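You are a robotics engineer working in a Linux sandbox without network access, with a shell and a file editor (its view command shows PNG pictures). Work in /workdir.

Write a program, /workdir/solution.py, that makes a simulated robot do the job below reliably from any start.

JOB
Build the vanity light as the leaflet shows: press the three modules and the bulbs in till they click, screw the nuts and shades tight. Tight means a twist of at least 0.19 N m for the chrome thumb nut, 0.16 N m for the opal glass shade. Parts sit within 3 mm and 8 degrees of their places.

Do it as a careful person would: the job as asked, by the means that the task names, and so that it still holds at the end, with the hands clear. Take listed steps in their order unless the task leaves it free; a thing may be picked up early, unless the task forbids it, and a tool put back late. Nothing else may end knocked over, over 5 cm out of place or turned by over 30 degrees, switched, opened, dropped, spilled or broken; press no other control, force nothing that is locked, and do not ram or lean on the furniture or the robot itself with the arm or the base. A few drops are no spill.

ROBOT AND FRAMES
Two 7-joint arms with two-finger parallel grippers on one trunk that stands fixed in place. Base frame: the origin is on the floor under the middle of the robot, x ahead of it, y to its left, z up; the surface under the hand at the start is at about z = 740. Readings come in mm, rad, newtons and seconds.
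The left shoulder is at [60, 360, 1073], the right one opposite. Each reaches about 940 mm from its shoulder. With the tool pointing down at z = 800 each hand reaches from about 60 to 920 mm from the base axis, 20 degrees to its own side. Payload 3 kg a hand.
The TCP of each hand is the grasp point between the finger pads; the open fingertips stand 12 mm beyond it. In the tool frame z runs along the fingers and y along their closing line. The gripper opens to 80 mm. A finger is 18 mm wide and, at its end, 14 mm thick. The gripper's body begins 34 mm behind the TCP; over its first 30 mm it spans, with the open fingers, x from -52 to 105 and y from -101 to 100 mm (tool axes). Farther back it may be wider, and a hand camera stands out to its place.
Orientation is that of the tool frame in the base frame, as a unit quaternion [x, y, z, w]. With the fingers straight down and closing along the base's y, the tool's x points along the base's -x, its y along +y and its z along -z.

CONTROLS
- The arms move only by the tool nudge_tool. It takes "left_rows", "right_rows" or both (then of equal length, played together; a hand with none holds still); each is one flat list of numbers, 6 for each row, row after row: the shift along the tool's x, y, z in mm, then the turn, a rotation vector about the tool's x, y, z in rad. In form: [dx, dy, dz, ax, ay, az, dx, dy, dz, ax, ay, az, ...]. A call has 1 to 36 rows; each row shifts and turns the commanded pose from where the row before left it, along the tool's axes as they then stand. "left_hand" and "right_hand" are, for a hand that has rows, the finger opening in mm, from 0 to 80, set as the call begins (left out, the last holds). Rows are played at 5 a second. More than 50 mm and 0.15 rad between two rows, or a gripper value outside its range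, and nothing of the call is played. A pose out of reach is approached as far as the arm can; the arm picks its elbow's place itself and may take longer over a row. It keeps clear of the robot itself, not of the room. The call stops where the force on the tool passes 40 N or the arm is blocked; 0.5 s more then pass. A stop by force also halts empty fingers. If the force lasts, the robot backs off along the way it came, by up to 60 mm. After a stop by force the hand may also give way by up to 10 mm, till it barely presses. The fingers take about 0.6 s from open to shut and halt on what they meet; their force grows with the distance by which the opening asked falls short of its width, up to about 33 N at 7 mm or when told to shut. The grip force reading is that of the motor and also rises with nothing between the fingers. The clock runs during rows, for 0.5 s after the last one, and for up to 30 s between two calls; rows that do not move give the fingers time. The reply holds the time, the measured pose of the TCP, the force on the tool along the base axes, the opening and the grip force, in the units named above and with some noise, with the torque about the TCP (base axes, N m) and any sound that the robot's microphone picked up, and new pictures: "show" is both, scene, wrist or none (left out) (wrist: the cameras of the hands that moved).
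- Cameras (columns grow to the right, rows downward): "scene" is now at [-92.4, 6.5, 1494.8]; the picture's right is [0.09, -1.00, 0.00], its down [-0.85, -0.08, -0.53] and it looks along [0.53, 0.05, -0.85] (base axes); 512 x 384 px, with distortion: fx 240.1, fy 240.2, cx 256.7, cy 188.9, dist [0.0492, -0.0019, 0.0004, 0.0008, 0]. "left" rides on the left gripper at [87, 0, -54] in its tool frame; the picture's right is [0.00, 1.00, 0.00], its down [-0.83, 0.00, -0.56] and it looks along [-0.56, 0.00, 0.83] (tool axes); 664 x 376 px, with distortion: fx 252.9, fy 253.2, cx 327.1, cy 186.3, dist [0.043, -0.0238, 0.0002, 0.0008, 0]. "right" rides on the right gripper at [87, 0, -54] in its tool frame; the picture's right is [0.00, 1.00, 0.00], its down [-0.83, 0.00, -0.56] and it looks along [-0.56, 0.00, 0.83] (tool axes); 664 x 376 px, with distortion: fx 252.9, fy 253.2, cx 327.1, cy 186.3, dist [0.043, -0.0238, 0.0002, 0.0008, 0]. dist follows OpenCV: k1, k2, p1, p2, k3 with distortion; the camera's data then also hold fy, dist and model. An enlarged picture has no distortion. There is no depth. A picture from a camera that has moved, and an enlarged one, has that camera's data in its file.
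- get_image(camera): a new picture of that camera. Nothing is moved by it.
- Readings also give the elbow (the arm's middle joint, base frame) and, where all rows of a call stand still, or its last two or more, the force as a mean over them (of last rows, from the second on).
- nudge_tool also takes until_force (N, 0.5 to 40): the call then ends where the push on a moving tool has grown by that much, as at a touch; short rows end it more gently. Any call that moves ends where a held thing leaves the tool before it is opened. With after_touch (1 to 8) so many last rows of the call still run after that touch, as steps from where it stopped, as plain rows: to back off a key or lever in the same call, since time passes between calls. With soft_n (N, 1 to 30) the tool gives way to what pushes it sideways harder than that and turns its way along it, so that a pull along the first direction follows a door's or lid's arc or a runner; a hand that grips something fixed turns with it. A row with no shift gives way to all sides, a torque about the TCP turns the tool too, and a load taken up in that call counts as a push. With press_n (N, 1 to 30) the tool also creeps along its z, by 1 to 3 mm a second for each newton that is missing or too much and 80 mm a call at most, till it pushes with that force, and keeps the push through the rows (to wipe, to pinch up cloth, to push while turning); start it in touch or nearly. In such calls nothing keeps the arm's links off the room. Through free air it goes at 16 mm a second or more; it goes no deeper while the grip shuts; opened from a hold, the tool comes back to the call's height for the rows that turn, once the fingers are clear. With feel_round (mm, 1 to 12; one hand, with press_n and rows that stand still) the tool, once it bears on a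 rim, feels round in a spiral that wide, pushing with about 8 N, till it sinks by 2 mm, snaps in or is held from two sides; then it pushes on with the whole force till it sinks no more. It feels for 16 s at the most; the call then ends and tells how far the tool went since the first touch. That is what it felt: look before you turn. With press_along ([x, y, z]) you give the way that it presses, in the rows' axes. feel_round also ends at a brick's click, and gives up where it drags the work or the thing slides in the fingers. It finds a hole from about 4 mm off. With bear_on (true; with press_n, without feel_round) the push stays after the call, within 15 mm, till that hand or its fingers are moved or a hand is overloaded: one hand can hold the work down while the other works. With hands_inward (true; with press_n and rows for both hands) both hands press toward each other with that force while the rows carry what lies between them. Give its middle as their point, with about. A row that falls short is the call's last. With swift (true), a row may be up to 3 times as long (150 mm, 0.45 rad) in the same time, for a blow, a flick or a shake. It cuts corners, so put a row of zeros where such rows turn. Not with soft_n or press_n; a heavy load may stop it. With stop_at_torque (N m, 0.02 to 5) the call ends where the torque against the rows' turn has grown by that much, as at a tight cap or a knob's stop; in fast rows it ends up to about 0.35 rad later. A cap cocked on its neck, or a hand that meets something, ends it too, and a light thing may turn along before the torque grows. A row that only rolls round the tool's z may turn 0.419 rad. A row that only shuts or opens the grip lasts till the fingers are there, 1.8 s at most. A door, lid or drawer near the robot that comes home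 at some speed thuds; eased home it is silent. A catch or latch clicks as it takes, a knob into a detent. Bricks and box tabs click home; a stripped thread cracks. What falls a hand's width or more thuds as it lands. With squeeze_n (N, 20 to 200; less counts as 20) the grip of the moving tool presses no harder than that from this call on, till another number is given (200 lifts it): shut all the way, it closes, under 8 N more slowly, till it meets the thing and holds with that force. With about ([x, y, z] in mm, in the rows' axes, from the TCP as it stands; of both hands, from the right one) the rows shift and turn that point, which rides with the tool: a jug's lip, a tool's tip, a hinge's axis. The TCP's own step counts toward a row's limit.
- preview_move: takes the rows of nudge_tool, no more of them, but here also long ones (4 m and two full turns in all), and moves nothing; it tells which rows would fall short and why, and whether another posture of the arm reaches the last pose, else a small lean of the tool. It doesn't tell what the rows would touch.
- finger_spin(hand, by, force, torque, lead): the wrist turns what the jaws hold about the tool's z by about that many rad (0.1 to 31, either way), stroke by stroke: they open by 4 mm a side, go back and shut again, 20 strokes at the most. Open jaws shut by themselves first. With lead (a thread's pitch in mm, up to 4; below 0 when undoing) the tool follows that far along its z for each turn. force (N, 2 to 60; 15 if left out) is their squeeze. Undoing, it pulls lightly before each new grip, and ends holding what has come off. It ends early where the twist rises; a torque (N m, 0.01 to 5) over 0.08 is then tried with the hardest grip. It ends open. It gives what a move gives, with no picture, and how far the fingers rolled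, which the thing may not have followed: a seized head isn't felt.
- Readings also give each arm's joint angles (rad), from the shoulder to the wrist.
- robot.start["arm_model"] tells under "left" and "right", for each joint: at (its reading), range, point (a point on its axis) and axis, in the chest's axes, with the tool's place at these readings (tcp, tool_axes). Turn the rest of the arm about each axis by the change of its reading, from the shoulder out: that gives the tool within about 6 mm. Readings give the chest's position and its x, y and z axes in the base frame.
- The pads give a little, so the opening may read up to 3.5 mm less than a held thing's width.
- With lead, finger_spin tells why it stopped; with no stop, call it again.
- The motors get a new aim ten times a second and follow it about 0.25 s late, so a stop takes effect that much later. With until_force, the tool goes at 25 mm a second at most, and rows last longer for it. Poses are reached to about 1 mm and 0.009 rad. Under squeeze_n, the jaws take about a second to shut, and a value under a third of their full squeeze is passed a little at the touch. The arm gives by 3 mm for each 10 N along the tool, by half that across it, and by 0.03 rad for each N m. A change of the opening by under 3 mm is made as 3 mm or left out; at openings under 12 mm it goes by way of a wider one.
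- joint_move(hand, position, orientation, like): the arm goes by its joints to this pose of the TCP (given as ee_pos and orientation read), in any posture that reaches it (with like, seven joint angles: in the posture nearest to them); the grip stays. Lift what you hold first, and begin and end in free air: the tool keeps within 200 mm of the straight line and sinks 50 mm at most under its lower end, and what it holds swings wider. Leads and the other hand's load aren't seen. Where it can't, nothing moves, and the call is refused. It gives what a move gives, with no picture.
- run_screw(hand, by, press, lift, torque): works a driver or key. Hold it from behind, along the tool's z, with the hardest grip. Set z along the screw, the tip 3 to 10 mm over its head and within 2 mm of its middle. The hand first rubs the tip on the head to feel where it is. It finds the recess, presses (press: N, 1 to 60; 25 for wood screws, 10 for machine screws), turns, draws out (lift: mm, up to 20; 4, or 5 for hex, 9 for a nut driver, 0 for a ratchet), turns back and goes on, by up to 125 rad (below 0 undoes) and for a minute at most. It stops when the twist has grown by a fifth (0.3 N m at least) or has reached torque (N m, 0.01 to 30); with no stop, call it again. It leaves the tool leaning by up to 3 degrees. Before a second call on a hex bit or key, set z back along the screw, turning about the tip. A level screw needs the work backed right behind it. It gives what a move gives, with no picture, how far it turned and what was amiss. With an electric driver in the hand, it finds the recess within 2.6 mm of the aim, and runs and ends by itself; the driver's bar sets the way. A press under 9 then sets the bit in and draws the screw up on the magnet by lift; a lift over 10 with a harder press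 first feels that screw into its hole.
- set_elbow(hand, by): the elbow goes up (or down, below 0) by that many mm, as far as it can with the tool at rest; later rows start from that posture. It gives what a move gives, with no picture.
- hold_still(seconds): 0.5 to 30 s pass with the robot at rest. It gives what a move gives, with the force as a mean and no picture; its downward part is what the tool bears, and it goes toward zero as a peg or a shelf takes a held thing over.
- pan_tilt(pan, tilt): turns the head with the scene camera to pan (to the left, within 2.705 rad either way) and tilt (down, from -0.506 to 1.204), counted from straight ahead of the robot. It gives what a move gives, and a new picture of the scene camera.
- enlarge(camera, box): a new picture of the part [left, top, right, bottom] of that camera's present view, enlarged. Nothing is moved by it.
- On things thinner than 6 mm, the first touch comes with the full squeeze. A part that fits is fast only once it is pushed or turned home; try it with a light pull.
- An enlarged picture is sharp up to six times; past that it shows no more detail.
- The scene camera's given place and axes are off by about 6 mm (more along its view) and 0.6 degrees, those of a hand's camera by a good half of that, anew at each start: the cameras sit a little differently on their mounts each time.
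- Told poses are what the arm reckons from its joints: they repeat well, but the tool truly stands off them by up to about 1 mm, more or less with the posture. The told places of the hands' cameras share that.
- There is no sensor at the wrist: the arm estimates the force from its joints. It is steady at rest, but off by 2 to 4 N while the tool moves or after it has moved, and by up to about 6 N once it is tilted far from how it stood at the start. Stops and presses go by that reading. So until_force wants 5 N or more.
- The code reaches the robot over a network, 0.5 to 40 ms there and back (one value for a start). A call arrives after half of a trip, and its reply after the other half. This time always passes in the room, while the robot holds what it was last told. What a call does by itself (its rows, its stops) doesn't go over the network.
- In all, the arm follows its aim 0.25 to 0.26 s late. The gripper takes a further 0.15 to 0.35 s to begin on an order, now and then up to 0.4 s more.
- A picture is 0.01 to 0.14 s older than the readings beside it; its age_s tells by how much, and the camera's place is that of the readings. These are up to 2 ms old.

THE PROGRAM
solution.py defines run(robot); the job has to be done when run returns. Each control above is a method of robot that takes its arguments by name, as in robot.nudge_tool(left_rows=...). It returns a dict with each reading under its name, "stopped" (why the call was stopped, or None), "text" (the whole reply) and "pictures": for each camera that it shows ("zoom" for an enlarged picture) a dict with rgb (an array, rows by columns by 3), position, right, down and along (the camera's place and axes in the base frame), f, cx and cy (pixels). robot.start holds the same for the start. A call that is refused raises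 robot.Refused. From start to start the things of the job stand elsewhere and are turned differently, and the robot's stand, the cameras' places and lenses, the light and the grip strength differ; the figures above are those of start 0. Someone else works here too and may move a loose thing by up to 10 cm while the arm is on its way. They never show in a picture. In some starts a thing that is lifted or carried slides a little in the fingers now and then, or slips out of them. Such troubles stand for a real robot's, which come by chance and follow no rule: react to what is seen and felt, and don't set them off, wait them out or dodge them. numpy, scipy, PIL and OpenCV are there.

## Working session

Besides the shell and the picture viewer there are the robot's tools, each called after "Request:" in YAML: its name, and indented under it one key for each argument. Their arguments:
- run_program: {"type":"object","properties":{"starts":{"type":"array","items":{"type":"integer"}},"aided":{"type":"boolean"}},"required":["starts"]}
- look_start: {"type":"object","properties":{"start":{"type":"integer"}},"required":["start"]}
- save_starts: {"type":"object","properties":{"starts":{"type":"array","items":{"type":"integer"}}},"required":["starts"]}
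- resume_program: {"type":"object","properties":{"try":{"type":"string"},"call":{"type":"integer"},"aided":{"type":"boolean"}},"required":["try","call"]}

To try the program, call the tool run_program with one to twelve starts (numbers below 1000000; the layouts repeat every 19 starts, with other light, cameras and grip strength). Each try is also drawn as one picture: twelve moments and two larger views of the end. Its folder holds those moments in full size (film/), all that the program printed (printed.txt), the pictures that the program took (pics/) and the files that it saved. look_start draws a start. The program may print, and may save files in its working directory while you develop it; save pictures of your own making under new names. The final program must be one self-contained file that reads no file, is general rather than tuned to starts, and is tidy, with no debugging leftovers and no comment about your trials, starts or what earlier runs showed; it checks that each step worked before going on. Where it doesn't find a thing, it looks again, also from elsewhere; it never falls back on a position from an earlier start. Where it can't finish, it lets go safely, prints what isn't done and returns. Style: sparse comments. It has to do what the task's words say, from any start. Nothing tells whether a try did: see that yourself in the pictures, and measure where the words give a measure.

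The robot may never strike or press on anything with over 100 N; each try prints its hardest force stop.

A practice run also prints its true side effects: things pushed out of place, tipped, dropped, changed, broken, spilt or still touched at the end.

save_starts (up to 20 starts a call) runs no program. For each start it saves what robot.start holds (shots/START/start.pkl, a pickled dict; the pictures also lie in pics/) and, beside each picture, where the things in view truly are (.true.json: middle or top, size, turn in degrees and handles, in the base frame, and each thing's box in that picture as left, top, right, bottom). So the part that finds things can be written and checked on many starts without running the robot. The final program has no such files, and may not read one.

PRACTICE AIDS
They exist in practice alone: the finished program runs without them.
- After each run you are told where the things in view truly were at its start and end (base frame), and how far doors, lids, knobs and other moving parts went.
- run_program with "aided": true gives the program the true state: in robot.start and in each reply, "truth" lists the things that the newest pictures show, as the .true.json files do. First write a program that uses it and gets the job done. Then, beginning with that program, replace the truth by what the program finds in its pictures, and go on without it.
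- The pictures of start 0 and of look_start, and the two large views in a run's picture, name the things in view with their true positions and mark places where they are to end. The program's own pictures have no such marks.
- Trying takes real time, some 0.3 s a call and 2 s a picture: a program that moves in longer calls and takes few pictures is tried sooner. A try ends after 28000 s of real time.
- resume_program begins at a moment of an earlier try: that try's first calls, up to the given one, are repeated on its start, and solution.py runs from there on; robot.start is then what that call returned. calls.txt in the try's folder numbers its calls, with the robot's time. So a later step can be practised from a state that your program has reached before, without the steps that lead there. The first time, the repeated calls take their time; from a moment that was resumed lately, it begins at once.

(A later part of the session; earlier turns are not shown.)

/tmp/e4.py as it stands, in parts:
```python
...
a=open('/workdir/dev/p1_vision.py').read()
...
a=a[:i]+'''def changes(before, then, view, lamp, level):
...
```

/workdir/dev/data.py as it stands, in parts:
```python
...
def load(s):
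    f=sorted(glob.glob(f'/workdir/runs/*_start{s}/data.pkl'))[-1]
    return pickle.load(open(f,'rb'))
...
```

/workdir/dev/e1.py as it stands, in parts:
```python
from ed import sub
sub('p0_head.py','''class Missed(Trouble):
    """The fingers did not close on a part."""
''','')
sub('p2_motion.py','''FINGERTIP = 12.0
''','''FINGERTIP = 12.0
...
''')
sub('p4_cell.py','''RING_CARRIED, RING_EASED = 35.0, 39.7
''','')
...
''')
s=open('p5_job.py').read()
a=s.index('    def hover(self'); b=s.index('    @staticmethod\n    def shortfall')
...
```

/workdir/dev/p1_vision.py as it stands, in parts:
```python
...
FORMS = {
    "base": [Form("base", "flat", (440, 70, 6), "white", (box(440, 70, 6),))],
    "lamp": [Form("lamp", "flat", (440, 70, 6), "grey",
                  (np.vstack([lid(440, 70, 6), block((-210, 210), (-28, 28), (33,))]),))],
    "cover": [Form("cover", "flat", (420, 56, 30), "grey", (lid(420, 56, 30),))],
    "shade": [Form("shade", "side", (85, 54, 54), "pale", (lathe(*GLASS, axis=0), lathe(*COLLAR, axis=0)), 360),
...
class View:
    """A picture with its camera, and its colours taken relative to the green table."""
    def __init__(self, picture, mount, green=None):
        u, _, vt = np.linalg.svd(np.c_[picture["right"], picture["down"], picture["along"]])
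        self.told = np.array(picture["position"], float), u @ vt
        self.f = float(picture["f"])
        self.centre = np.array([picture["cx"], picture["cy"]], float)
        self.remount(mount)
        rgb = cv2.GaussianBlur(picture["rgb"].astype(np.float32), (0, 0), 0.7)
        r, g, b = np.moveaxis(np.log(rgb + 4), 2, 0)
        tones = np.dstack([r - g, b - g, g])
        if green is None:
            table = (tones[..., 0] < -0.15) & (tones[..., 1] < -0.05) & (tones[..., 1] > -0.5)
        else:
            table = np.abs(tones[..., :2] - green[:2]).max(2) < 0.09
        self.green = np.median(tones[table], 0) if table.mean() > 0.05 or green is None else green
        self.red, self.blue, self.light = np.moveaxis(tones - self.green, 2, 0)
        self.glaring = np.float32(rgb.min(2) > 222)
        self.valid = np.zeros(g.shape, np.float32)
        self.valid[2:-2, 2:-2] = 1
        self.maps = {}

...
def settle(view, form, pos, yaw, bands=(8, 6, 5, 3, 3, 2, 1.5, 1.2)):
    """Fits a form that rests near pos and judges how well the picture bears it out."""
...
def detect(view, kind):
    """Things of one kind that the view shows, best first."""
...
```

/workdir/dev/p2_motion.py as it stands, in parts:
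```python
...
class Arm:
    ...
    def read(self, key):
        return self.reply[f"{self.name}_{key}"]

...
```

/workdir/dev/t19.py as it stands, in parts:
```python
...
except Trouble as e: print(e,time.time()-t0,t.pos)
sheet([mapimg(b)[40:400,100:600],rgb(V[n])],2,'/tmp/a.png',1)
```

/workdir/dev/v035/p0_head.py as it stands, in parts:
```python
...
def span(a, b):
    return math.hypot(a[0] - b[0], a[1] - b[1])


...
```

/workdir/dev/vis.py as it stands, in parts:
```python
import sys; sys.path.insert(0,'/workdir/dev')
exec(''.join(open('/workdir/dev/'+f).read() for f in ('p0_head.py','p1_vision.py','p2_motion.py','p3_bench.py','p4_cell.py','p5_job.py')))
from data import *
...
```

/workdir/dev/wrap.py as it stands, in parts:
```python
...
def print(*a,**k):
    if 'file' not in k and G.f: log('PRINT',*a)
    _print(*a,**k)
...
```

Request:
run_program:
  starts: [58,59,60,61,62,63,64,66,67,68,69,84]

```text
start 58: the program ran to its end; ended at 2021 s after 960 calls; force stops 0; side effects: none; picture: runs/036_start58/film.png
truly, at the start (base frame, mm): lamp base middle [508.0, -33.0, 768.0], turned -91.0 degrees; chrome cover middle [371.0, -100.0, 755.0], turned -86.0 degrees; black seal ring middle [632.0, 48.0, 753.0], turned -88.0 degrees; black seal ring middle [634.0, -26.0, 753.0], turned -88.0 degrees; black seal ring middle [637.0, -100.0, 753.0], turned -88.0 degrees; black dimmer module middle [712.0, -383.0, 750.0], turned -91.0 degrees; red fuse carrier middle [622.0, -403.0, 748.0], turned 118.0 degrees; blue terminal block middle [470.0, -288.0, 749.0], turned -52.0 degrees; chrome thumb nut middle [349.0, -529.0, 748.0], turned 56.0 degrees; chrome thumb nut middle [447.0, 246.0, 748.0], turned 70.0 degrees; capsule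 bulb middle [600.0, -305.0, 751.0], turned -34.0 degrees; capsule bulb middle [513.0, -521.0, 748.0], turned -114.0 degrees; capsule bulb middle [440.0, -134.0, 748.0], turned -41.0 degrees; opal glass shade middle [404.0, 345.0, 767.0], turned 53.0 degrees; opal glass shade middle [616.0, 163.0, 767.0], turned -64.0 degrees; opal glass shade middle [612.0, 293.0, 767.0], turned 163.0 degrees
truly, at the end (base frame, mm): lamp base middle [507.0, -32.0, 768.0], turned -91.0 degrees; chrome cover middle [507.0, -31.0, 761.0], turned -91.0 degrees; black seal ring middle [504.0, -182.0, 780.0], turned -121.0 degrees; black seal ring middle [506.0, -33.0, 780.0], turned -110.0 degrees; black seal ring middle [509.0, 118.0, 780.0], turned -76.0 degrees; black dimmer module middle [507.0, 10.0, 758.0], turned -91.0 degrees; chrome thumb nut middle [508.0, 43.0, 784.0], turned 39.0 degrees; chrome thumb nut middle [505.0, -107.0, 784.0], turned 140.0 degrees; capsule bulb middle [507.0, -32.0, 815.0], turned -91.0 degrees; capsule bulb middle [504.0, -182.0, 815.0], turned 89.0 degrees; opal glass shade middle [509.0, 118.0, 826.0], turned -103.0 degrees; opal glass shade middle [504.0, -182.0, 826.0], turned 73.0 degrees; opal glass shade middle [507.0, -32.0, 826.0], turned 125.0 degrees
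nut tightened to 0.45 N m
nut tightened to 0.35 N m
the bulb has shifted in the fingers; trying again
shade tightened to 0.53 N m
shade tightened to 0.25 N m
shade tightened to 0.35 N m
the vanity light is built

start 59: the program ran to its end; ended at 2203 s after 1149 calls; force stops 0; side effects: none; picture: runs/036_start59/film.png
truly, at the start (base frame, mm): lamp base middle [656.0, 48.0, 768.0], turned -95.0 degrees; chrome cover middle [534.0, 77.0, 755.0], turned -95.0 degrees; black seal ring middle [760.0, 122.0, 753.0], turned -86.0 degrees; black seal ring middle [765.0, 48.0, 753.0], turned -86.0 degrees; black seal ring middle [770.0, -26.0, 753.0], turned -86.0 degrees; black dimmer module middle [523.0, -197.0, 750.0], turned -179.0 degrees; red fuse carrier middle [496.0, -361.0, 748.0], turned -51.0 degrees; blue terminal block middle [817.0, -277.0, 749.0], turned -111.0 degrees; chrome thumb nut middle [793.0, -168.0, 748.0], turned 68.0 degrees; chrome thumb nut middle [590.0, 355.0, 748.0], turned 157.0 degrees; capsule bulb middle [439.0, -125.0, 748.0], turned -107.0 degrees; capsule bulb middle [588.0, -251.0, 748.0], turned -96.0 degrees; capsule bulb middle [444.0, -180.0, 748.0], turned 54.0 degrees; opal glass shade middle [688.0, 354.0, 767.0], turned -12.0 degrees; opal glass shade middle [507.0, 380.0, 767.0], turned 153.0 degrees; opal glass shade middle [845.0, 381.0, 767.0], turned -19.0 degrees
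truly, at the end (base frame, mm): lamp base middle [653.0, 49.0, 768.0], turned -95.0 degrees; chrome cover middle [653.0, 48.0, 761.0], turned -95.0 degrees; black seal ring middle [639.0, -101.0, 780.0], turned -60.0 degrees; black seal ring middle [653.0, 48.0, 780.0], turned -124.0 degrees; black seal ring middle [667.0, 197.0, 780.0], turned -103.0 degrees; chrome thumb nut middle [646.0, -26.0, 784.0], turned 46.0 degrees; chrome thumb nut middle [660.0, 123.0, 784.0], turned 156.0 degrees; opal glass shade middle [639.0, -101.0, 826.0], turned 93.0 degrees; opal glass shade middle [667.0, 198.0, 826.0], turned 139.0 degrees; opal glass shade middle [653.0, 49.0, 826.0], turned 84.0 degrees
nut tightened to 0.39 N m
nut tightened to 0.32 N m
the ring slipped out of the fingers; trying again
the bulb has been moved; trying again
there was no room to grip the bulb; trying again
there was no room to grip the bulb; trying again
the bulb has shifted in the fingers; trying again
the bulb has shifted in the fingers; trying again
there was no room to grip the bulb; trying again
there was no room to grip the bulb; trying again
there was no room to grip the bulb; trying again
shade tightened to 0.37 N m
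shade tightened to 0.41 N m
shade tightened to 0.50 N m
the vanity light is built

start 60: the program ran to its end; ended at 2288 s after 1737 calls; force stops 0; side effects: none; picture: runs/036_start60/film.png
truly, at the start (base frame, mm): lamp base middle [543.0, 9.0, 768.0], turned -95.0 degrees; chrome cover middle [402.0, -12.0, 755.0], turned -89.0 degrees; black seal ring middle [667.0, 99.0, 753.0], turned -99.0 degrees; black seal ring middle [656.0, 26.0, 753.0], turned -99.0 degrees; black seal ring middle [644.0, -47.0, 753.0], turned -99.0 degrees; black dimmer module middle [673.0, -440.0, 750.0], turned 110.0 degrees; red fuse carrier middle [394.0, -425.0, 748.0], turned 124.0 degrees; blue terminal block middle [517.0, -409.0, 749.0], turned -91.0 degrees; chrome thumb nut middle [672.0, -311.0, 748.0], turned 158.0 degrees; chrome thumb nut middle [685.0, 335.0, 748.0], turned -175.0 degrees; capsule bulb middle [664.0, -223.0, 748.0], turned 14.0 degrees; capsule bulb middle [629.0, -149.0, 748.0], turned -70.0 degrees; capsule bulb middle [515.0, -264.0, 748.0], turned -164.0 degrees; opal glass shade middle [619.0, 433.0, 767.0], turned -169.0 degrees; opal glass shade middle [567.0, 318.0, 767.0], turned 0.0 degrees; opal glass shade middle [772.0, 274.0, 767.0], turned 78.0 degrees
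truly, at the end (base frame, mm): lamp base middle [543.0, 9.0, 768.0], turned -95.0 degrees; chrome cover middle [542.0, 8.0, 761.0], turned -95.0 degrees; black seal ring middle [668.0, 99.0, 753.0], turned -99.0 degrees; black seal ring middle [657.0, 26.0, 753.0], turned -99.0 degrees; black seal ring middle [656.0, -57.0, 753.0], turned -98.0 degrees; chrome thumb nut middle [536.0, -66.0, 784.0], turned 146.0 degrees; chrome thumb nut middle [582.0, -149.0, 748.0], turned -177.0 degrees; capsule bulb middle [673.0, -247.0, 748.0], turned -77.0 degrees; capsule bulb middle [588.0, -237.0, 748.0], turned 48.0 degrees; capsule bulb middle [515.0, -264.0, 748.0], turned -164.0 degrees; opal glass shade middle [619.0, 433.0, 767.0], turned -169.0 degrees; opal glass shade middle [567.0, 318.0, 767.0], turned 0.0 degrees; opal glass shade middle [772.0, 274.0, 767.0], turned 78.0 degrees
the fuse slipped out of the fingers; trying again
the nut slipped out of the fingers; trying again
nut tightened to 0.29 N m
no nut is in sight; trying again
no nut is in sight; trying again
no nut is in sight; trying again
no nut is in sight; trying again
no nut is in sight; trying again
no nut is in sight; trying again
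no nut is in sight; trying again
no nut is in sight; trying again
no nut is in sight; trying again
no nut is in sight; trying again
not fitted: nut, ring, ring, ring, bulb, bulb, bulb, shade, shade, shade

start 61: the program ran to its end; ended at 1858 s after 900 calls; force stops 0; side effects: none; picture: runs/036_start61/film.png
truly, at the start (base frame, mm): lamp base middle [551.0, -102.0, 768.0], turned -92.0 degrees; chrome cover middle [411.0, -63.0, 755.0], turned 77.0 degrees; black seal ring middle [682.0, -24.0, 753.0], turned -103.0 degrees; black seal ring middle [666.0, -97.0, 753.0], turned -103.0 degrees; black seal ring middle [650.0, -169.0, 753.0], turned -103.0 degrees; black dimmer module middle [676.0, -398.0, 750.0], turned -119.0 degrees; red fuse carrier middle [463.0, -543.0, 748.0], turned 64.0 degrees; blue terminal block middle [394.0, -515.0, 749.0], turned 66.0 degrees; chrome thumb nut middle [410.0, -326.0, 748.0], turned -61.0 degrees; chrome thumb nut middle [669.0, 86.0, 748.0], turned 121.0 degrees; capsule bulb middle [607.0, -582.0, 748.0], turned -106.0 degrees; capsule bulb middle [648.0, -308.0, 748.0], turned -122.0 degrees; capsule bulb middle [416.0, -398.0, 748.0], turned 89.0 degrees; opal glass shade middle [811.0, 143.0, 767.0], turned -50.0 degrees; opal glass shade middle [726.0, 294.0, 767.0], turned 134.0 degrees; opal glass shade middle [495.0, 262.0, 767.0], turned 106.0 degrees
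truly, at the end (base frame, mm): lamp base middle [550.0, -99.0, 768.0], turned -92.0 degrees; chrome cover middle [549.0, -100.0, 761.0], turned 88.0 degrees; black seal ring middle [555.0, 51.0, 780.0], turned -113.0 degrees; black seal ring middle [549.0, -100.0, 780.0], turned -118.0 degrees; black seal ring middle [543.0, -249.0, 780.0], turned -111.0 degrees; black dimmer module middle [551.0, -57.0, 758.0], turned -93.0 degrees; chrome thumb nut middle [552.0, -24.0, 784.0], turned -40.0 degrees; chrome thumb nut middle [547.0, -174.0, 784.0], turned 110.0 degrees; capsule bulb middle [544.0, -249.0, 815.0], turned 88.0 degrees; capsule bulb middle [550.0, -99.0, 815.0], turned -91.0 degrees; opal glass shade middle [550.0, -99.0, 826.0], turned 106.0 degrees; opal glass shade middle [555.0, 51.0, 826.0], turned 129.0 degrees; opal glass shade middle [544.0, -249.0, 826.0], turned 155.0 degrees
nut tightened to 0.30 N m
nut tightened to 0.32 N m
shade tightened to 0.41 N m
shade tightened to 0.52 N m
shade tightened to 0.63 N m
the vanity light is built

start 62: the program ran to its end; ended at 1747 s after 843 calls; force stops 0; side effects: none; picture: runs/036_start62/film.png
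truly, at the start (base frame, mm): lamp base middle [528.0, 10.0, 768.0], turned -92.0 degrees; chrome cover middle [440.0, 0.0, 755.0], turned -90.0 degrees; black seal ring middle [702.0, 87.0, 753.0], turned -92.0 degrees; black seal ring middle [699.0, 13.0, 753.0], turned -92.0 degrees; black seal ring middle [697.0, -61.0, 753.0], turned -92.0 degrees; black dimmer module middle [447.0, -349.0, 750.0], turned -111.0 degrees; red fuse carrier middle [383.0, -132.0, 748.0], turned 95.0 degrees; blue terminal block middle [641.0, -144.0, 749.0], turned 83.0 degrees; chrome thumb nut middle [513.0, -363.0, 748.0], turned -149.0 degrees; chrome thumb nut middle [383.0, -5.0, 748.0], turned -179.0 degrees; capsule bulb middle [532.0, -414.0, 748.0], turned 0.0 degrees; capsule bulb middle [673.0, -377.0, 748.0], turned 122.0 degrees; capsule bulb middle [667.0, -227.0, 748.0], turned 26.0 degrees; opal glass shade middle [401.0, 328.0, 767.0], turned -84.0 degrees; opal glass shade middle [652.0, 206.0, 767.0], turned -164.0 degrees; opal glass shade middle [580.0, 422.0, 767.0], turned 36.0 degrees
truly, at the end (base frame, mm): lamp base middle [524.0, 12.0, 768.0], turned -93.0 degrees; chrome cover middle [524.0, 11.0, 761.0], turned -93.0 degrees; black seal ring middle [517.0, -139.0, 780.0], turned -107.0 degrees; black seal ring middle [524.0, 11.0, 780.0], turned -97.0 degrees; black seal ring middle [531.0, 161.0, 780.0], turned -81.0 degrees; blue terminal block middle [519.0, -97.0, 757.0], turned 87.0 degrees; chrome thumb nut middle [528.0, 87.0, 784.0], turned -123.0 degrees; chrome thumb nut middle [520.0, -63.0, 784.0], turned 163.0 degrees; capsule bulb middle [531.0, 161.0, 815.0], turned -91.0 degrees; capsule bulb middle [517.0, -138.0, 815.0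], turned -92.0 degrees; opal glass shade middle [524.0, 12.0, 826.0], turned -160.0 degrees; opal glass shade middle [517.0, -138.0, 826.0], turned 127.0 degrees; opal glass shade middle [531.0, 161.0, 826.0], turned -35.0 degrees
nut tightened to 0.36 N m
nut tightened to 0.28 N m
shade tightened to 0.30 N m
shade tightened to 0.32 N m
shade tightened to 0.29 N m
the vanity light is built

start 63: the program ran to its end; ended at 1843 s after 875 calls; force stops 0; side effects: none; picture: runs/036_start63/film.png
truly, at the start (base frame, mm): lamp base middle [525.0, -45.0, 768.0], turned -90.0 degrees; chrome cover middle [374.0, -81.0, 755.0], turned -88.0 degrees; black seal ring middle [609.0, -11.0, 753.0], turned -91.0 degrees; black seal ring middle [607.0, -85.0, 753.0], turned -91.0 degrees; black seal ring middle [605.0, -159.0, 753.0], turned -91.0 degrees; black dimmer module middle [429.0, -398.0, 750.0], turned -16.0 degrees; red fuse carrier middle [632.0, -406.0, 748.0], turned 55.0 degrees; blue terminal block middle [439.0, -326.0, 749.0], turned 37.0 degrees; chrome thumb nut middle [559.0, -524.0, 748.0], turned -62.0 degrees; chrome thumb nut middle [309.0, 42.0, 748.0], turned -100.0 degrees; capsule bulb middle [492.0, -352.0, 748.0], turned -85.0 degrees; capsule bulb middle [458.0, -163.0, 748.0], turned -92.0 degrees; capsule bulb middle [347.0, -452.0, 748.0], turned 66.0 degrees; opal glass shade middle [686.0, 211.0, 767.0], turned -46.0 degrees; opal glass shade middle [713.0, 311.0, 767.0], turned 178.0 degrees; opal glass shade middle [533.0, 369.0, 767.0], turned 38.0 degrees
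truly, at the end (base frame, mm): lamp base middle [524.0, -44.0, 768.0], turned -90.0 degrees; chrome cover middle [524.0, -45.0, 761.0], turned -90.0 degrees; black seal ring middle [525.0, 105.0, 780.0], turned -85.0 degrees; black seal ring middle [524.0, -45.0, 780.0], turned -93.0 degrees; black seal ring middle [523.0, -194.0, 780.0], turned -90.0 degrees; red fuse carrier middle [524.0, -86.0, 758.0], turned -90.0 degrees; blue terminal block middle [524.0, -153.0, 757.0], turned 90.0 degrees; chrome thumb nut middle [525.0, 31.0, 784.0], turned -71.0 degrees; chrome thumb nut middle [524.0, -119.0, 784.0], turned -175.0 degrees; capsule bulb middle [524.0, -44.0, 815.0], turned -90.0 degrees; capsule bulb middle [523.0, -194.0, 815.0], turned 91.0 degrees; opal glass shade middle [523.0, -194.0, 826.0], turned -118.0 degrees; opal glass shade middle [525.0, 106.0, 826.0], turned 143.0 degrees; opal glass shade middle [524.0, -44.0, 826.0], turned 16.0 degrees
nut tightened to 0.30 N m
nut tightened to 0.35 N m
the bulb has been moved; trying again
shade tightened to 0.67 N m
shade tightened to 0.76 N m
shade tightened to 0.29 N m
the vanity light is built

start 64: the program ran to its end; ended at 2069 s after 975 calls; force stops 0; side effects: none; picture: runs/036_start64/film.png
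truly, at the start (base frame, mm): lamp base middle [455.0, 50.0, 768.0], turned -90.0 degrees; chrome cover middle [314.0, 33.0, 755.0], turned 74.0 degrees; black seal ring middle [549.0, 101.0, 753.0], turned -89.0 degrees; black seal ring middle [550.0, 27.0, 753.0], turned -89.0 degrees; black seal ring middle [552.0, -47.0, 753.0], turned -89.0 degrees; black dimmer module middle [400.0, -373.0, 750.0], turned -166.0 degrees; red fuse carrier middle [404.0, -213.0, 748.0], turned -28.0 degrees; blue terminal block middle [300.0, -355.0, 749.0], turned -50.0 degrees; chrome thumb nut middle [446.0, -449.0, 748.0], turned -155.0 degrees; chrome thumb nut middle [745.0, 304.0, 748.0], turned 159.0 degrees; capsule bulb middle [463.0, -275.0, 751.0], turned -151.0 degrees; capsule bulb middle [242.0, -298.0, 748.0], turned -64.0 degrees; capsule bulb middle [365.0, -270.0, 748.0], turned -136.0 degrees; opal glass shade middle [489.0, 361.0, 767.0], turned 91.0 degrees; opal glass shade middle [280.0, 300.0, 767.0], turned 178.0 degrees; opal glass shade middle [388.0, 442.0, 767.0], turned 141.0 degrees
truly, at the end (base frame, mm): lamp base middle [450.0, 51.0, 768.0], turned -91.0 degrees; chrome cover middle [450.0, 50.0, 761.0], turned 89.0 degrees; black seal ring middle [448.0, -100.0, 780.0], turned -90.0 degrees; black seal ring middle [451.0, 50.0, 780.0], turned -84.0 degrees; black seal ring middle [452.0, 200.0, 780.0], turned -93.0 degrees; chrome thumb nut middle [451.0, 126.0, 784.0], turned -169.0 degrees; chrome thumb nut middle [449.0, -24.0, 784.0], turned -162.0 degrees; capsule bulb middle [448.0, -99.0, 815.0], turned 91.0 degrees; opal glass shade middle [448.0, -99.0, 826.0], turned 37.0 degrees; opal glass shade middle [450.0, 51.0,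 826.0], turned -137.0 degrees; opal glass shade middle [452.0, 201.0, 826.0], turned 86.0 degrees
nut tightened to 0.28 N m
nut tightened to 0.36 N m
shade tightened to 0.26 N m
shade tightened to 0.58 N m
shade tightened to 0.65 N m
the vanity light is built

start 66: the program ran to its end; ended at 1823 s after 864 calls; force stops 0; side effects: none; picture: runs/036_start66/film.png
truly, at the start (base frame, mm): lamp base middle [603.0, 117.0, 768.0], turned -91.0 degrees; chrome cover middle [513.0, 59.0, 755.0], turned -89.0 degrees; black seal ring middle [709.0, 51.0, 753.0], turned -81.0 degrees; black seal ring middle [720.0, -22.0, 753.0], turned -81.0 degrees; black seal ring middle [732.0, -95.0, 753.0], turned -81.0 degrees; black dimmer module middle [770.0, -249.0, 750.0], turned 59.0 degrees; red fuse carrier middle [423.0, -150.0, 748.0], turned 158.0 degrees; blue terminal block middle [582.0, -374.0, 749.0], turned 105.0 degrees; chrome thumb nut middle [414.0, -22.0, 748.0], turned 156.0 degrees; chrome thumb nut middle [443.0, 184.0, 748.0], turned -16.0 degrees; capsule bulb middle [420.0, -301.0, 748.0], turned -79.0 degrees; capsule bulb middle [517.0, -274.0, 748.0], turned -51.0 degrees; capsule bulb middle [473.0, -213.0, 748.0], turned -153.0 degrees; opal glass shade middle [742.0, 250.0, 767.0], turned -32.0 degrees; opal glass shade middle [722.0, 417.0, 767.0], turned 43.0 degrees; opal glass shade middle [619.0, 438.0, 767.0], turned -86.0 degrees
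truly, at the end (base frame, mm): lamp base middle [601.0, 115.0, 768.0], turned -91.0 degrees; chrome cover middle [600.0, 115.0, 761.0], turned -91.0 degrees; black seal ring middle [597.0, -35.0, 780.0], turned -68.0 degrees; black seal ring middle [602.0, 115.0, 780.0], turned -100.0 degrees; black seal ring middle [605.0, 265.0, 780.0], turned -79.0 degrees; black dimmer module middle [602.0, 157.0, 758.0], turned 89.0 degrees; red fuse carrier middle [600.0, 73.0, 758.0], turned -92.0 degrees; chrome thumb nut middle [603.0, 190.0, 784.0], turned 131.0 degrees; chrome thumb nut middle [599.0, 40.0, 784.0], turned -28.0 degrees; capsule bulb middle [601.0, 115.0, 815.0], turned -91.0 degrees; capsule bulb middle [598.0, -34.0, 815.0], turned 89.0 degrees; opal glass shade middle [598.0, -34.0, 826.0], turned -140.0 degrees; opal glass shade middle [604.0, 265.0, 826.0], turned 93.0 degrees; opal glass shade middle [601.0, 115.0, 826.0], turned -128.0 degrees
nut tightened to 0.29 N m
nut tightened to 0.30 N m
the bulb has been moved; trying again
shade tightened to 0.51 N m
shade tightened to 0.47 N m
shade tightened to 0.40 N m
the vanity light is built

start 67: the program ran to its end; ended at 1875 s after 932 calls; force stops 0; side effects: none; picture: runs/036_start67/film.png
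truly, at the start (base frame, mm): lamp base middle [670.0, -51.0, 768.0], turned -92.0 degrees; chrome cover middle [547.0, -83.0, 755.0], turned 98.0 degrees; black seal ring middle [776.0, 42.0, 753.0], turned -96.0 degrees; black seal ring middle [767.0, -32.0, 753.0], turned -96.0 degrees; black seal ring middle [759.0, -105.0, 753.0], turned -96.0 degrees; black dimmer module middle [522.0, -370.0, 750.0], turned -178.0 degrees; red fuse carrier middle [760.0, -215.0, 748.0], turned -62.0 degrees; blue terminal block middle [460.0, -290.0, 749.0], turned -88.0 degrees; chrome thumb nut middle [456.0, -169.0, 748.0], turned -58.0 degrees; chrome thumb nut middle [774.0, 259.0, 748.0], turned 24.0 degrees; capsule bulb middle [624.0, -368.0, 748.0], turned -127.0 degrees; capsule bulb middle [845.0, -368.0, 748.0], turned 165.0 degrees; capsule bulb middle [494.0, -430.0, 748.0], turned 17.0 degrees; opal glass shade middle [660.0, 382.0, 767.0], turned -15.0 degrees; opal glass shade middle [527.0, 221.0, 767.0], turned -126.0 degrees; opal glass shade middle [579.0, 420.0, 767.0], turned 177.0 degrees
truly, at the end (base frame, mm): lamp base middle [669.0, -52.0, 768.0], turned -92.0 degrees; chrome cover middle [669.0, -53.0, 761.0], turned 88.0 degrees; black seal ring middle [674.0, 97.0, 780.0], turned -107.0 degrees; black seal ring middle [670.0, -53.0, 780.0], turned -133.0 degrees; black seal ring middle [663.0, -203.0, 780.0], turned -117.0 degrees; red fuse carrier middle [668.0, -94.0, 758.0], turned -92.0 degrees; chrome thumb nut middle [672.0, 23.0, 784.0], turned -123.0 degrees; chrome thumb nut middle [667.0, -127.0, 784.0], turned 0.0 degrees; capsule bulb middle [669.0, -52.0, 815.0], turned -92.0 degrees; opal glass shade middle [669.0, -52.0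, 826.0], turned -83.0 degrees; opal glass shade middle [664.0, -202.0, 826.0], turned -111.0 degrees; opal glass shade middle [675.0, 98.0, 826.0], turned 81.0 degrees
nut tightened to 0.43 N m
nut tightened to 0.33 N m
shade tightened to 0.30 N m
shade tightened to 0.31 N m
shade tightened to 0.74 N m
the vanity light is built

start 68: the program ran to its end; ended at 2292 s after 1182 calls; force stops 0; side effects: none; picture: runs/036_start68/film.png
truly, at the start (base frame, mm): lamp base middle [647.0, -58.0, 768.0], turned -89.0 degrees; chrome cover middle [558.0, -71.0, 755.0], turned -91.0 degrees; black seal ring middle [795.0, -8.0, 753.0], turned -94.0 degrees; black seal ring middle [790.0, -82.0, 753.0], turned -94.0 degrees; black seal ring middle [785.0, -155.0, 753.0], turned -94.0 degrees; black dimmer module middle [478.0, -292.0, 750.0], turned 34.0 degrees; red fuse carrier middle [638.0, -405.0, 748.0], turned -142.0 degrees; blue terminal block middle [816.0, -472.0, 749.0], turned 118.0 degrees; chrome thumb nut middle [601.0, -541.0, 748.0], turned 143.0 degrees; chrome thumb nut middle [805.0, 80.0, 748.0], turned -11.0 degrees; capsule bulb middle [740.0, -249.0, 748.0], turned 130.0 degrees; capsule bulb middle [575.0, -457.0, 748.0], turned -121.0 degrees; capsule bulb middle [489.0, -459.0, 748.0], turned 162.0 degrees; opal glass shade middle [711.0, 289.0, 767.0], turned -98.0 degrees; opal glass shade middle [529.0, 366.0, 767.0], turned -84.0 degrees; opal glass shade middle [604.0, 224.0, 767.0], turned 163.0 degrees
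truly, at the end (base frame, mm): lamp base middle [646.0, -59.0, 768.0], turned -90.0 degrees; chrome cover middle [645.0, -60.0, 761.0], turned -90.0 degrees; black seal ring middle [644.0, 91.0, 780.0], turned -110.0 degrees; black seal ring middle [647.0, -59.0, 780.0], turned -109.0 degrees; black seal ring middle [647.0, -209.0, 780.0], turned -111.0 degrees; black dimmer module middle [646.0, -17.0, 758.0], turned 90.0 degrees; red fuse carrier middle [646.0, -101.0, 758.0], turned -90.0 degrees; blue terminal block middle [647.0, -168.0, 757.0], turned 92.0 degrees; chrome thumb nut middle [645.0, 16.0, 784.0], turned 127.0 degrees; chrome thumb nut middle [646.0, -134.0, 784.0], turned 89.0 degrees; capsule bulb middle [647.0, -209.0, 815.0], turned 91.0 degrees; capsule bulb middle [646.0, -59.0, 815.0], turned -90.0 degrees; opal glass shade middle [646.0, -59.0, 826.0], turned -168.0 degrees; opal glass shade middle [645.0, 91.0, 826.0], turned -94.0 degrees; opal glass shade middle [647.0, -209.0, 826.0], turned -178.0 degrees
nut tightened to 0.30 N m
nut tightened to 0.35 N m
the ring slipped out of the fingers; trying again
there was no room to grip the ring; trying again
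there was no room to grip the ring; trying again
there was no room to grip the ring; trying again
there was no room to grip the ring; trying again
there was no room to grip the ring; trying again
shade tightened to 0.33 N m
shade tightened to 0.36 N m
shade tightened to 0.31 N m
the vanity light is built

start 69: the program ran to its end; ended at 1831 s after 851 calls; force stops 0; side effects: none; picture: runs/036_start69/film.png
truly, at the start (base frame, mm): lamp base middle [546.0, 86.0, 768.0], turned -89.0 degrees; chrome cover middle [430.0, 116.0, 755.0], turned 91.0 degrees; black seal ring middle [656.0, 118.0, 753.0], turned -76.0 degrees; black seal ring middle [675.0, 47.0, 753.0], turned -76.0 degrees; black seal ring middle [693.0, -25.0, 753.0], turned -76.0 degrees; black dimmer module middle [370.0, -385.0, 750.0], turned 179.0 degrees; red fuse carrier middle [368.0, -191.0, 748.0], turned 53.0 degrees; blue terminal block middle [707.0, -421.0, 749.0], turned -99.0 degrees; chrome thumb nut middle [672.0, -105.0, 748.0], turned -167.0 degrees; chrome thumb nut middle [501.0, 340.0, 748.0], turned 146.0 degrees; capsule bulb middle [459.0, -391.0, 748.0], turned 84.0 degrees; capsule bulb middle [698.0, -275.0, 748.0], turned 38.0 degrees; capsule bulb middle [612.0, -111.0, 748.0], turned -87.0 degrees; opal glass shade middle [675.0, 447.0, 767.0], turned -126.0 degrees; opal glass shade middle [526.0, 478.0, 767.0], turned 118.0 degrees; opal glass shade middle [661.0, 242.0, 767.0], turned -45.0 degrees
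truly, at the end (base frame, mm): lamp base middle [543.0, 86.0, 768.0], turned -89.0 degrees; chrome cover middle [543.0, 85.0, 761.0], turned 91.0 degrees; black seal ring middle [546.0, -64.0, 780.0], turned -104.0 degrees; black seal ring middle [543.0, 86.0, 780.0], turned -74.0 degrees; black seal ring middle [540.0, 236.0, 780.0], turned -76.0 degrees; chrome thumb nut middle [542.0, 161.0, 784.0], turned 149.0 degrees; chrome thumb nut middle [545.0, 11.0, 784.0], turned -164.0 degrees; capsule bulb middle [543.0, 86.0, 815.0], turned -89.0 degrees; capsule bulb middle [546.0, -64.0, 815.0], turned -89.0 degrees; opal glass shade middle [543.0, 86.0, 826.0], turned -102.0 degrees; opal glass shade middle [540.0, 235.0, 826.0], turned 151.0 degrees; opal glass shade middle [546.0, -64.0, 826.0], turned -141.0 degrees
nut tightened to 0.34 N m
nut tightened to 0.30 N m
shade tightened to 0.26 N m
shade tightened to 0.49 N m
shade tightened to 0.42 N m
the vanity light is built

start 84: the program ran to its end; ended at 1897 s after 866 calls; force stops 0; side effects: none; picture: runs/036_start84/film.png
truly, at the start (base frame, mm): lamp base middle [616.0, 66.0, 768.0], turned -91.0 degrees; chrome cover middle [511.0, 88.0, 755.0], turned -91.0 degrees; black seal ring middle [702.0, 124.0, 753.0], turned -90.0 degrees; black seal ring middle [702.0, 50.0, 753.0], turned -90.0 degrees; black seal ring middle [702.0, -24.0, 753.0], turned -90.0 degrees; black dimmer module middle [453.0, -203.0, 750.0], turned 78.0 degrees; red fuse carrier middle [483.0, -279.0, 748.0], turned 168.0 degrees; blue terminal block middle [440.0, -131.0, 749.0], turned 179.0 degrees; chrome thumb nut middle [508.0, -229.0, 748.0], turned -120.0 degrees; chrome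 thumb nut middle [547.0, 502.0, 748.0], turned 105.0 degrees; capsule bulb middle [743.0, -128.0, 748.0], turned -6.0 degrees; capsule bulb middle [571.0, -206.0, 748.0], turned 19.0 degrees; capsule bulb middle [618.0, -400.0, 748.0], turned 156.0 degrees; opal glass shade middle [745.0, 214.0, 767.0], turned 61.0 degrees; opal glass shade middle [670.0, 381.0, 767.0], turned 138.0 degrees; opal glass shade middle [493.0, 404.0, 767.0], turned 109.0 degrees
truly, at the end (base frame, mm): lamp base middle [614.0, 65.0, 768.0], turned -92.0 degrees; chrome cover middle [614.0, 65.0, 761.0], turned -92.0 degrees; black seal ring middle [609.0, -84.0, 780.0], turned -157.0 degrees; black seal ring middle [614.0, 66.0, 780.0], turned -82.0 degrees; black seal ring middle [619.0, 215.0, 780.0], turned -89.0 degrees; chrome thumb nut middle [611.0, -10.0, 784.0], turned -129.0 degrees; chrome thumb nut middle [616.0, 140.0, 784.0], turned -3.0 degrees; capsule bulb middle [614.0, 65.0, 815.0], turned -92.0 degrees; opal glass shade middle [619.0, 215.0, 826.0], turned 82.0 degrees; opal glass shade middle [608.0, -84.0, 826.0], turned 122.0 degrees; opal glass shade middle [614.0, 65.0, 826.0], turned 141.0 degrees
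nut tightened to 0.32 N m
nut tightened to 0.37 N m
there was no room to grip the shade; trying again
shade tightened to 0.26 N m
shade tightened to 0.29 N m
there was no room to grip the shade; trying again
shade tightened to 0.34 N m
the vanity light is built
```

View /workdir/runs/036_start60/film.png

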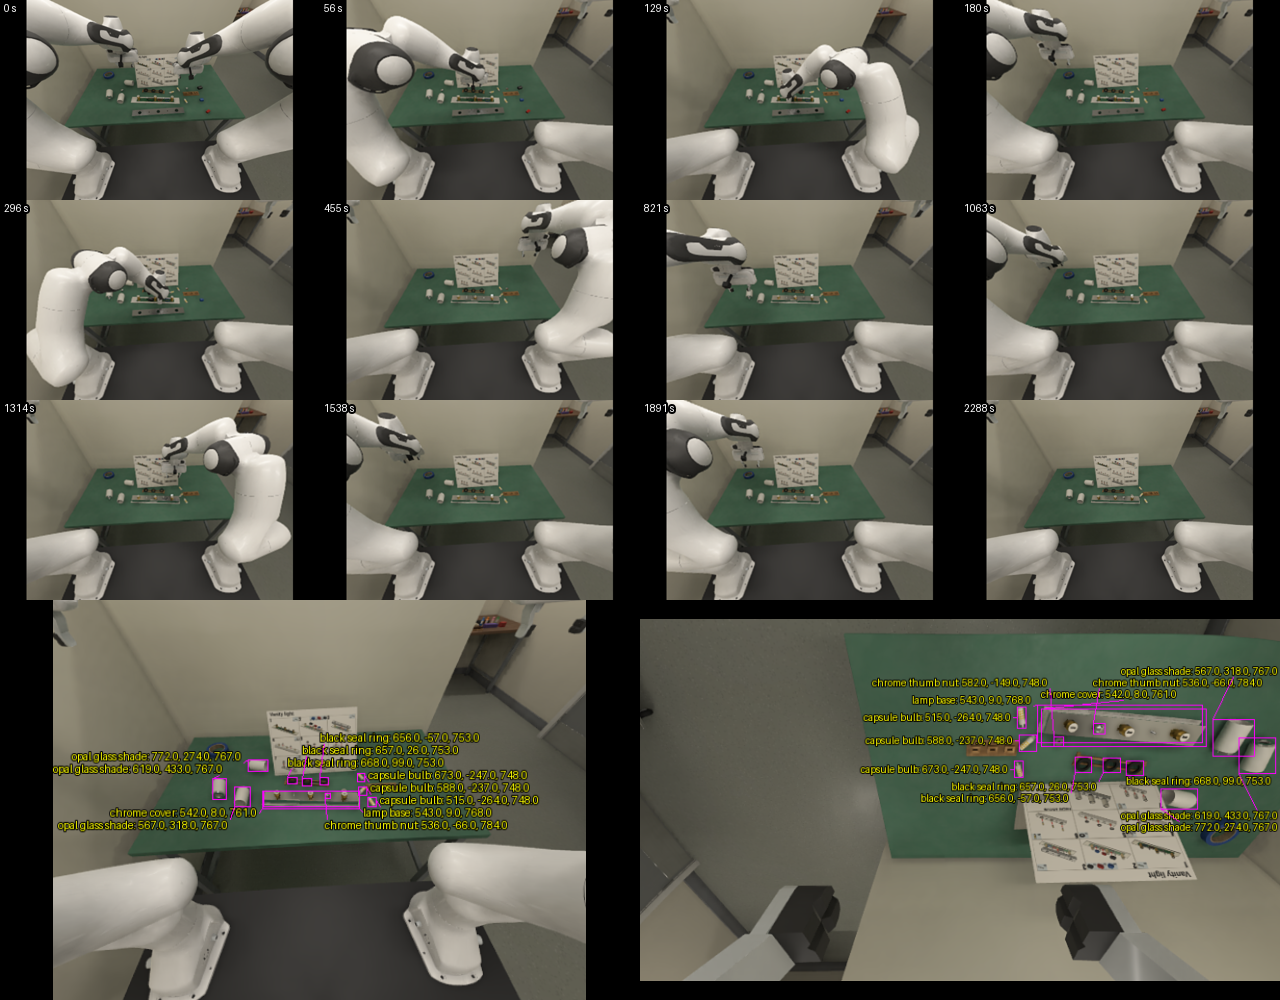

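```bash
cd /workdir/runs/036_start60; ls pics | wc -l; ls pics | head -150 | tr '\n' ' '; mkdir -p /workdir/dev/v036; cp /workdir/dev/p*.py /workdir/solution.py /workdir/dev/v036/
```

```text
842
000_left.json 000_left.png 000_right.json 000_right.png 000_scene.json 000_scene.png 006_zoom.json 006_zoom.png 009_zoom.json 009_zoom.png 015_zoom.json 015_zoom.png 019_zoom.json 019_zoom.png 022_zoom.json 022_zoom.png 026_zoom.json 026_zoom.png 030_zoom.json 030_zoom.png 033_zoom.json 033_zoom.png 038_zoom.json 038_zoom.png 042_zoom.json 042_zoom.png 050_zoom.json 050_zoom.png 053_zoom.json 053_zoom.png 058_zoom.json 058_zoom.png 062_zoom.json 062_zoom.png 070_zoom.json 070_zoom.png 076_zoom.json 076_zoom.png 077_zoom.json 077_zoom.png 082_zoom.json 082_zoom.png 1002_zoom.json 1002_zoom.png 1006_zoom.json 1006_zoom.png 1009_zoom.json 1009_zoom.png 1013_zoom.json 1013_zoom.png 1016_zoom.json 1016_zoom.png 1020_zoom.json 1020_zoom.png 1025_zoom.json 1025_zoom.png 1029_zoom.json 1029_zoom.png 1032_zoom.json 1032_zoom.png 1036_zoom.json 1036_zoom.png 1039_zoom.json 1039_zoom.png 1043_zoom.json 1043_zoom.png 1046_zoom.json 1046_zoom.png 1052_zoom.json 1052_zoom.png 1058_zoom.json 1058_zoom.png 1062_zoom.json 1062_zoom.png 1065_zoom.json 1065_zoom.png 1069_zoom.json 1069_zoom.png 1073_zoom.json 1073_zoom.png 1076_zoom.json 1076_zoom.png 1079_zoom.json 1079_zoom.png 1082_zoom.json 1082_zoom.png 1087_zoom.json 1087_zoom.png 1090_zoom.json 1090_zoom.png 1093_zoom.json 1093_zoom.png 1096_zoom.json 1096_zoom.png 1099_zoom.json 1099_zoom.png 1103_zoom.json 1103_zoom.png 1106_zoom.json 1106_zoom.png 1110_zoom.json 1110_zoom.png 1113_zoom.json 1113_zoom.png 1117_zoom.json 1117_zoom.png 1123_zoom.json 1123_zoom.png 1126_zoom.json 1126_zoom.png 112_zoom.json 112_zoom.png 1132_zoom.json 1132_zoom.png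 1140_zoom.json 1140_zoom.png 1146_zoom.json 1146_zoom.png 1153_zoom.json 1153_zoom.png 1159_zoom.json 1159_zoom.png 1162_zoom.json 1162_zoom.png 1167_zoom.json 1167_zoom.png 116_zoom.json 116_zoom.png 1171_zoom.json 1171_zoom.png 1174_zoom.json 1174_zoom.png 1178_zoom.json 1178_zoom.png 1181_zoom.json 1181_zoom.png 1185_zoom.json 1185_zoom.png 1190_zoom.json 1190_zoom.png 1196_zoom.json 1196_zoom.png 1203_zoom.json 1203_zoom.png 1210_zoom.json 1210_zoom.png 1216_zoom.json 1216_zoom.png 121_zoom.json 121_zoom.png 
```

```bash
cd /workdir/runs/036_start60; cat pics/1006_zoom.json; echo; python3 - <<'E'
import glob,json,numpy as np,cv2
fs=sorted(glob.glob('pics/*_zoom.json'),key=lambda f:int(f.split('/')[1].split('_')[0]))
calls={int(l.split()[0]):l.split()[1] for l in open('calls.txt')}
P=np.array([582,-149,748.])
tiles=[]
for f in fs:
    n=int(f.split('/')[1].split('_')[0])
    if not 230<n<620: continue
    j=json.load(open(f)); d=P-j['position']; z=d@j['along']
    u,v=d@j['right']/z*j['f']+j['cx'],d@j['down']/z*j['f']+j['cy']
    im=cv2.imread(f.replace('json','png'))
    if z>0 and 0<u<im.shape[1] and 0<v<im.shape[0]:
        r=int(60*j['f']/z); t=cv2.getRectSubPix(im,(2*r,2*r),(u,v)); t=cv2.resize(t,(200,200))
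        cv2.putText(t,f"{n} t{calls[n]}",(2,14),0,0.5,(0,255,255),1); tiles.append(t)
print(len(tiles))
tiles=tiles[:42]
while len(tiles)%7: tiles.append(tiles[0]*0)
cv2.imwrite('/tmp/a.png',np.vstack([np.hstack(tiles[i:i+7]) for i in range(0,len(tiles),7)]))
E
```

```text
{"position": [579.7, -146.7, 1126.8], "right": [0.0006, 1.0, 0.0038], "down": [0.9604, -0.0016, 0.2785], "along": [0.2785, 0.0034, -0.9604], "f": 331.4, "cx": 334.2, "cy": 242.2, "age_s": 0.049}
41
```

View /tmp/a.png

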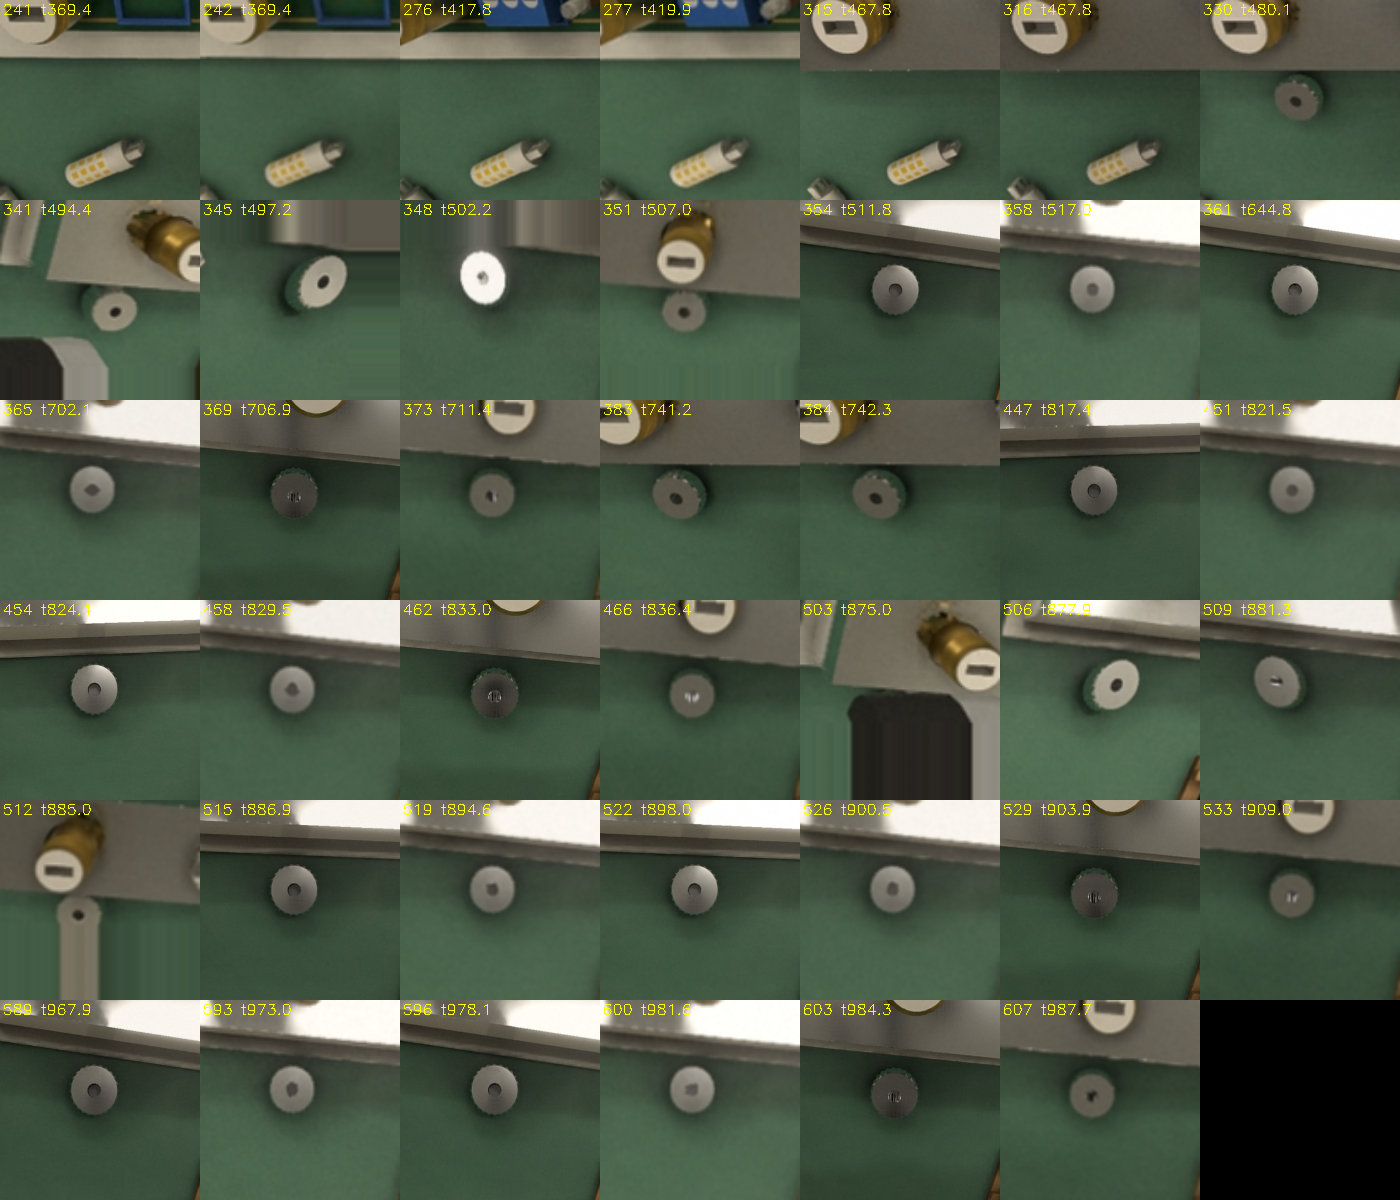

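```bash
cd /workdir/dev; cat > off.py <<'E'
"""offline helpers for final-build runs: from off import *"""
import glob,json,numpy as np,cv2
src=''.join(open('/workdir/dev/'+f).read() for f in ('p0_head.py','p1_vision.py','p2_motion.py','p3_bench.py','p4_cell.py','p5_job.py'))
exec(src)
np.set_printoptions(precision=1,suppress=True,linewidth=200)
def pic(run,n):
    f=f'/workdir/runs/{run}/pics/{n:03d}_zoom'
    j=json.load(open(f+'.json')); j['rgb']=cv2.imread(f+'.png')[...,::-1].copy(); return j
def nums(run): return sorted(int(f.split('/')[-1].split('_')[0]) for f in glob.glob(f'/workdir/runs/{run}/pics/*_zoom.json'))
def view(run,n,green=None): return View(pic(run,n),np.zeros(6),green)
def tiles(run,P,a,b,R=60,S=200,cols=7,most=42,ns=None,out='/tmp/a.png'):
    T=[];P=np.array(P,float)
    for n in ns or nums(run):
        if not ns and not a<=n<=b: continue
        j=pic(run,n); d=P-j['position']; z=d@j['along']
        u,v=d@j['right']/z*j['f']+j['cx'],d@j['down']/z*j['f']+j['cy']; im=j['rgb'][...,::-1].copy()
        if z>0 and 0<u<im.shape[1] and 0<v<im.shape[0]:
            r=int(R*j['f']/z); t=cv2.resize(cv2.getRectSubPix(im,(2*r,2*r),(u,v)),(S,S),interpolation=cv2.INTER_CUBIC)
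            cv2.putText(t,f"{n}",(2,14),0,0.5,(0,255,255),1); T.append(t)
    T=T[:most]
    while len(T)%cols: T.append(T[0]*0)
    im=np.vstack([np.hstack(T[i:i+cols]) for i in range(0,len(T),cols)]); cv2.imwrite(out,im); return im
E
python3 - <<'E'
from off import *
R='036_start60'
a=tiles(R,(672,-311,750),290,325,R=25,S=260,cols=5,most=5)
b=tiles(R,(685,335,750),370,395,R=25,S=260,cols=5,most=5)
c=tiles(R,(582,-149,750),0,0,R=25,S=260,cols=5,ns=[330,345,354,369,506])
cv2.imwrite('/tmp/a.png',np.vstack([a,b,c]))
g=view(R,6).green
for n in (330,348,351,354,358,361,369,373,447,454,462):
    v=view(R,n,g); t=settle(v,FORMS['nut'][0],np.array([582,-149,748.]),0)
    print(n,t.pos,round(t.score,2),[(x.pos,round(x.score,2)) for x in detect(v,'nut') if span(x.pos,(582,-149))<30])
E
```

```text
330 [ 582.4 -149.1  748. ] 0.52 [(array([ 581.9, -148.1,  748. ]), 0.52)]
348 [ 574.9 -157.2  748. ] 0.34 []
351 [ 589.  -159.1  748. ] 0.51 [(array([ 589.3, -158.5,  748. ]), 0.51)]
354 [ 579.  -150.7  748. ] 0.3 []
358 [ 578.8 -153.5  748. ] 0.43 [(array([ 578.8, -153.6,  748. ]), 0.44)]
361 [ 579. -151.  748.] 0.3 []
369 [ 579.8 -150.5  748. ] 0.33 []
373 [ 577.9 -150.9  748. ] 0.5 [(array([ 576.7, -155.5,  748. ]), 0.5)]
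447 [ 578.8 -150.9  748. ] 0.3 []
454 [ 578.2 -150.5  748. ] 0.3 []
462 [ 580.  -150.4  748. ] 0.09 []
```

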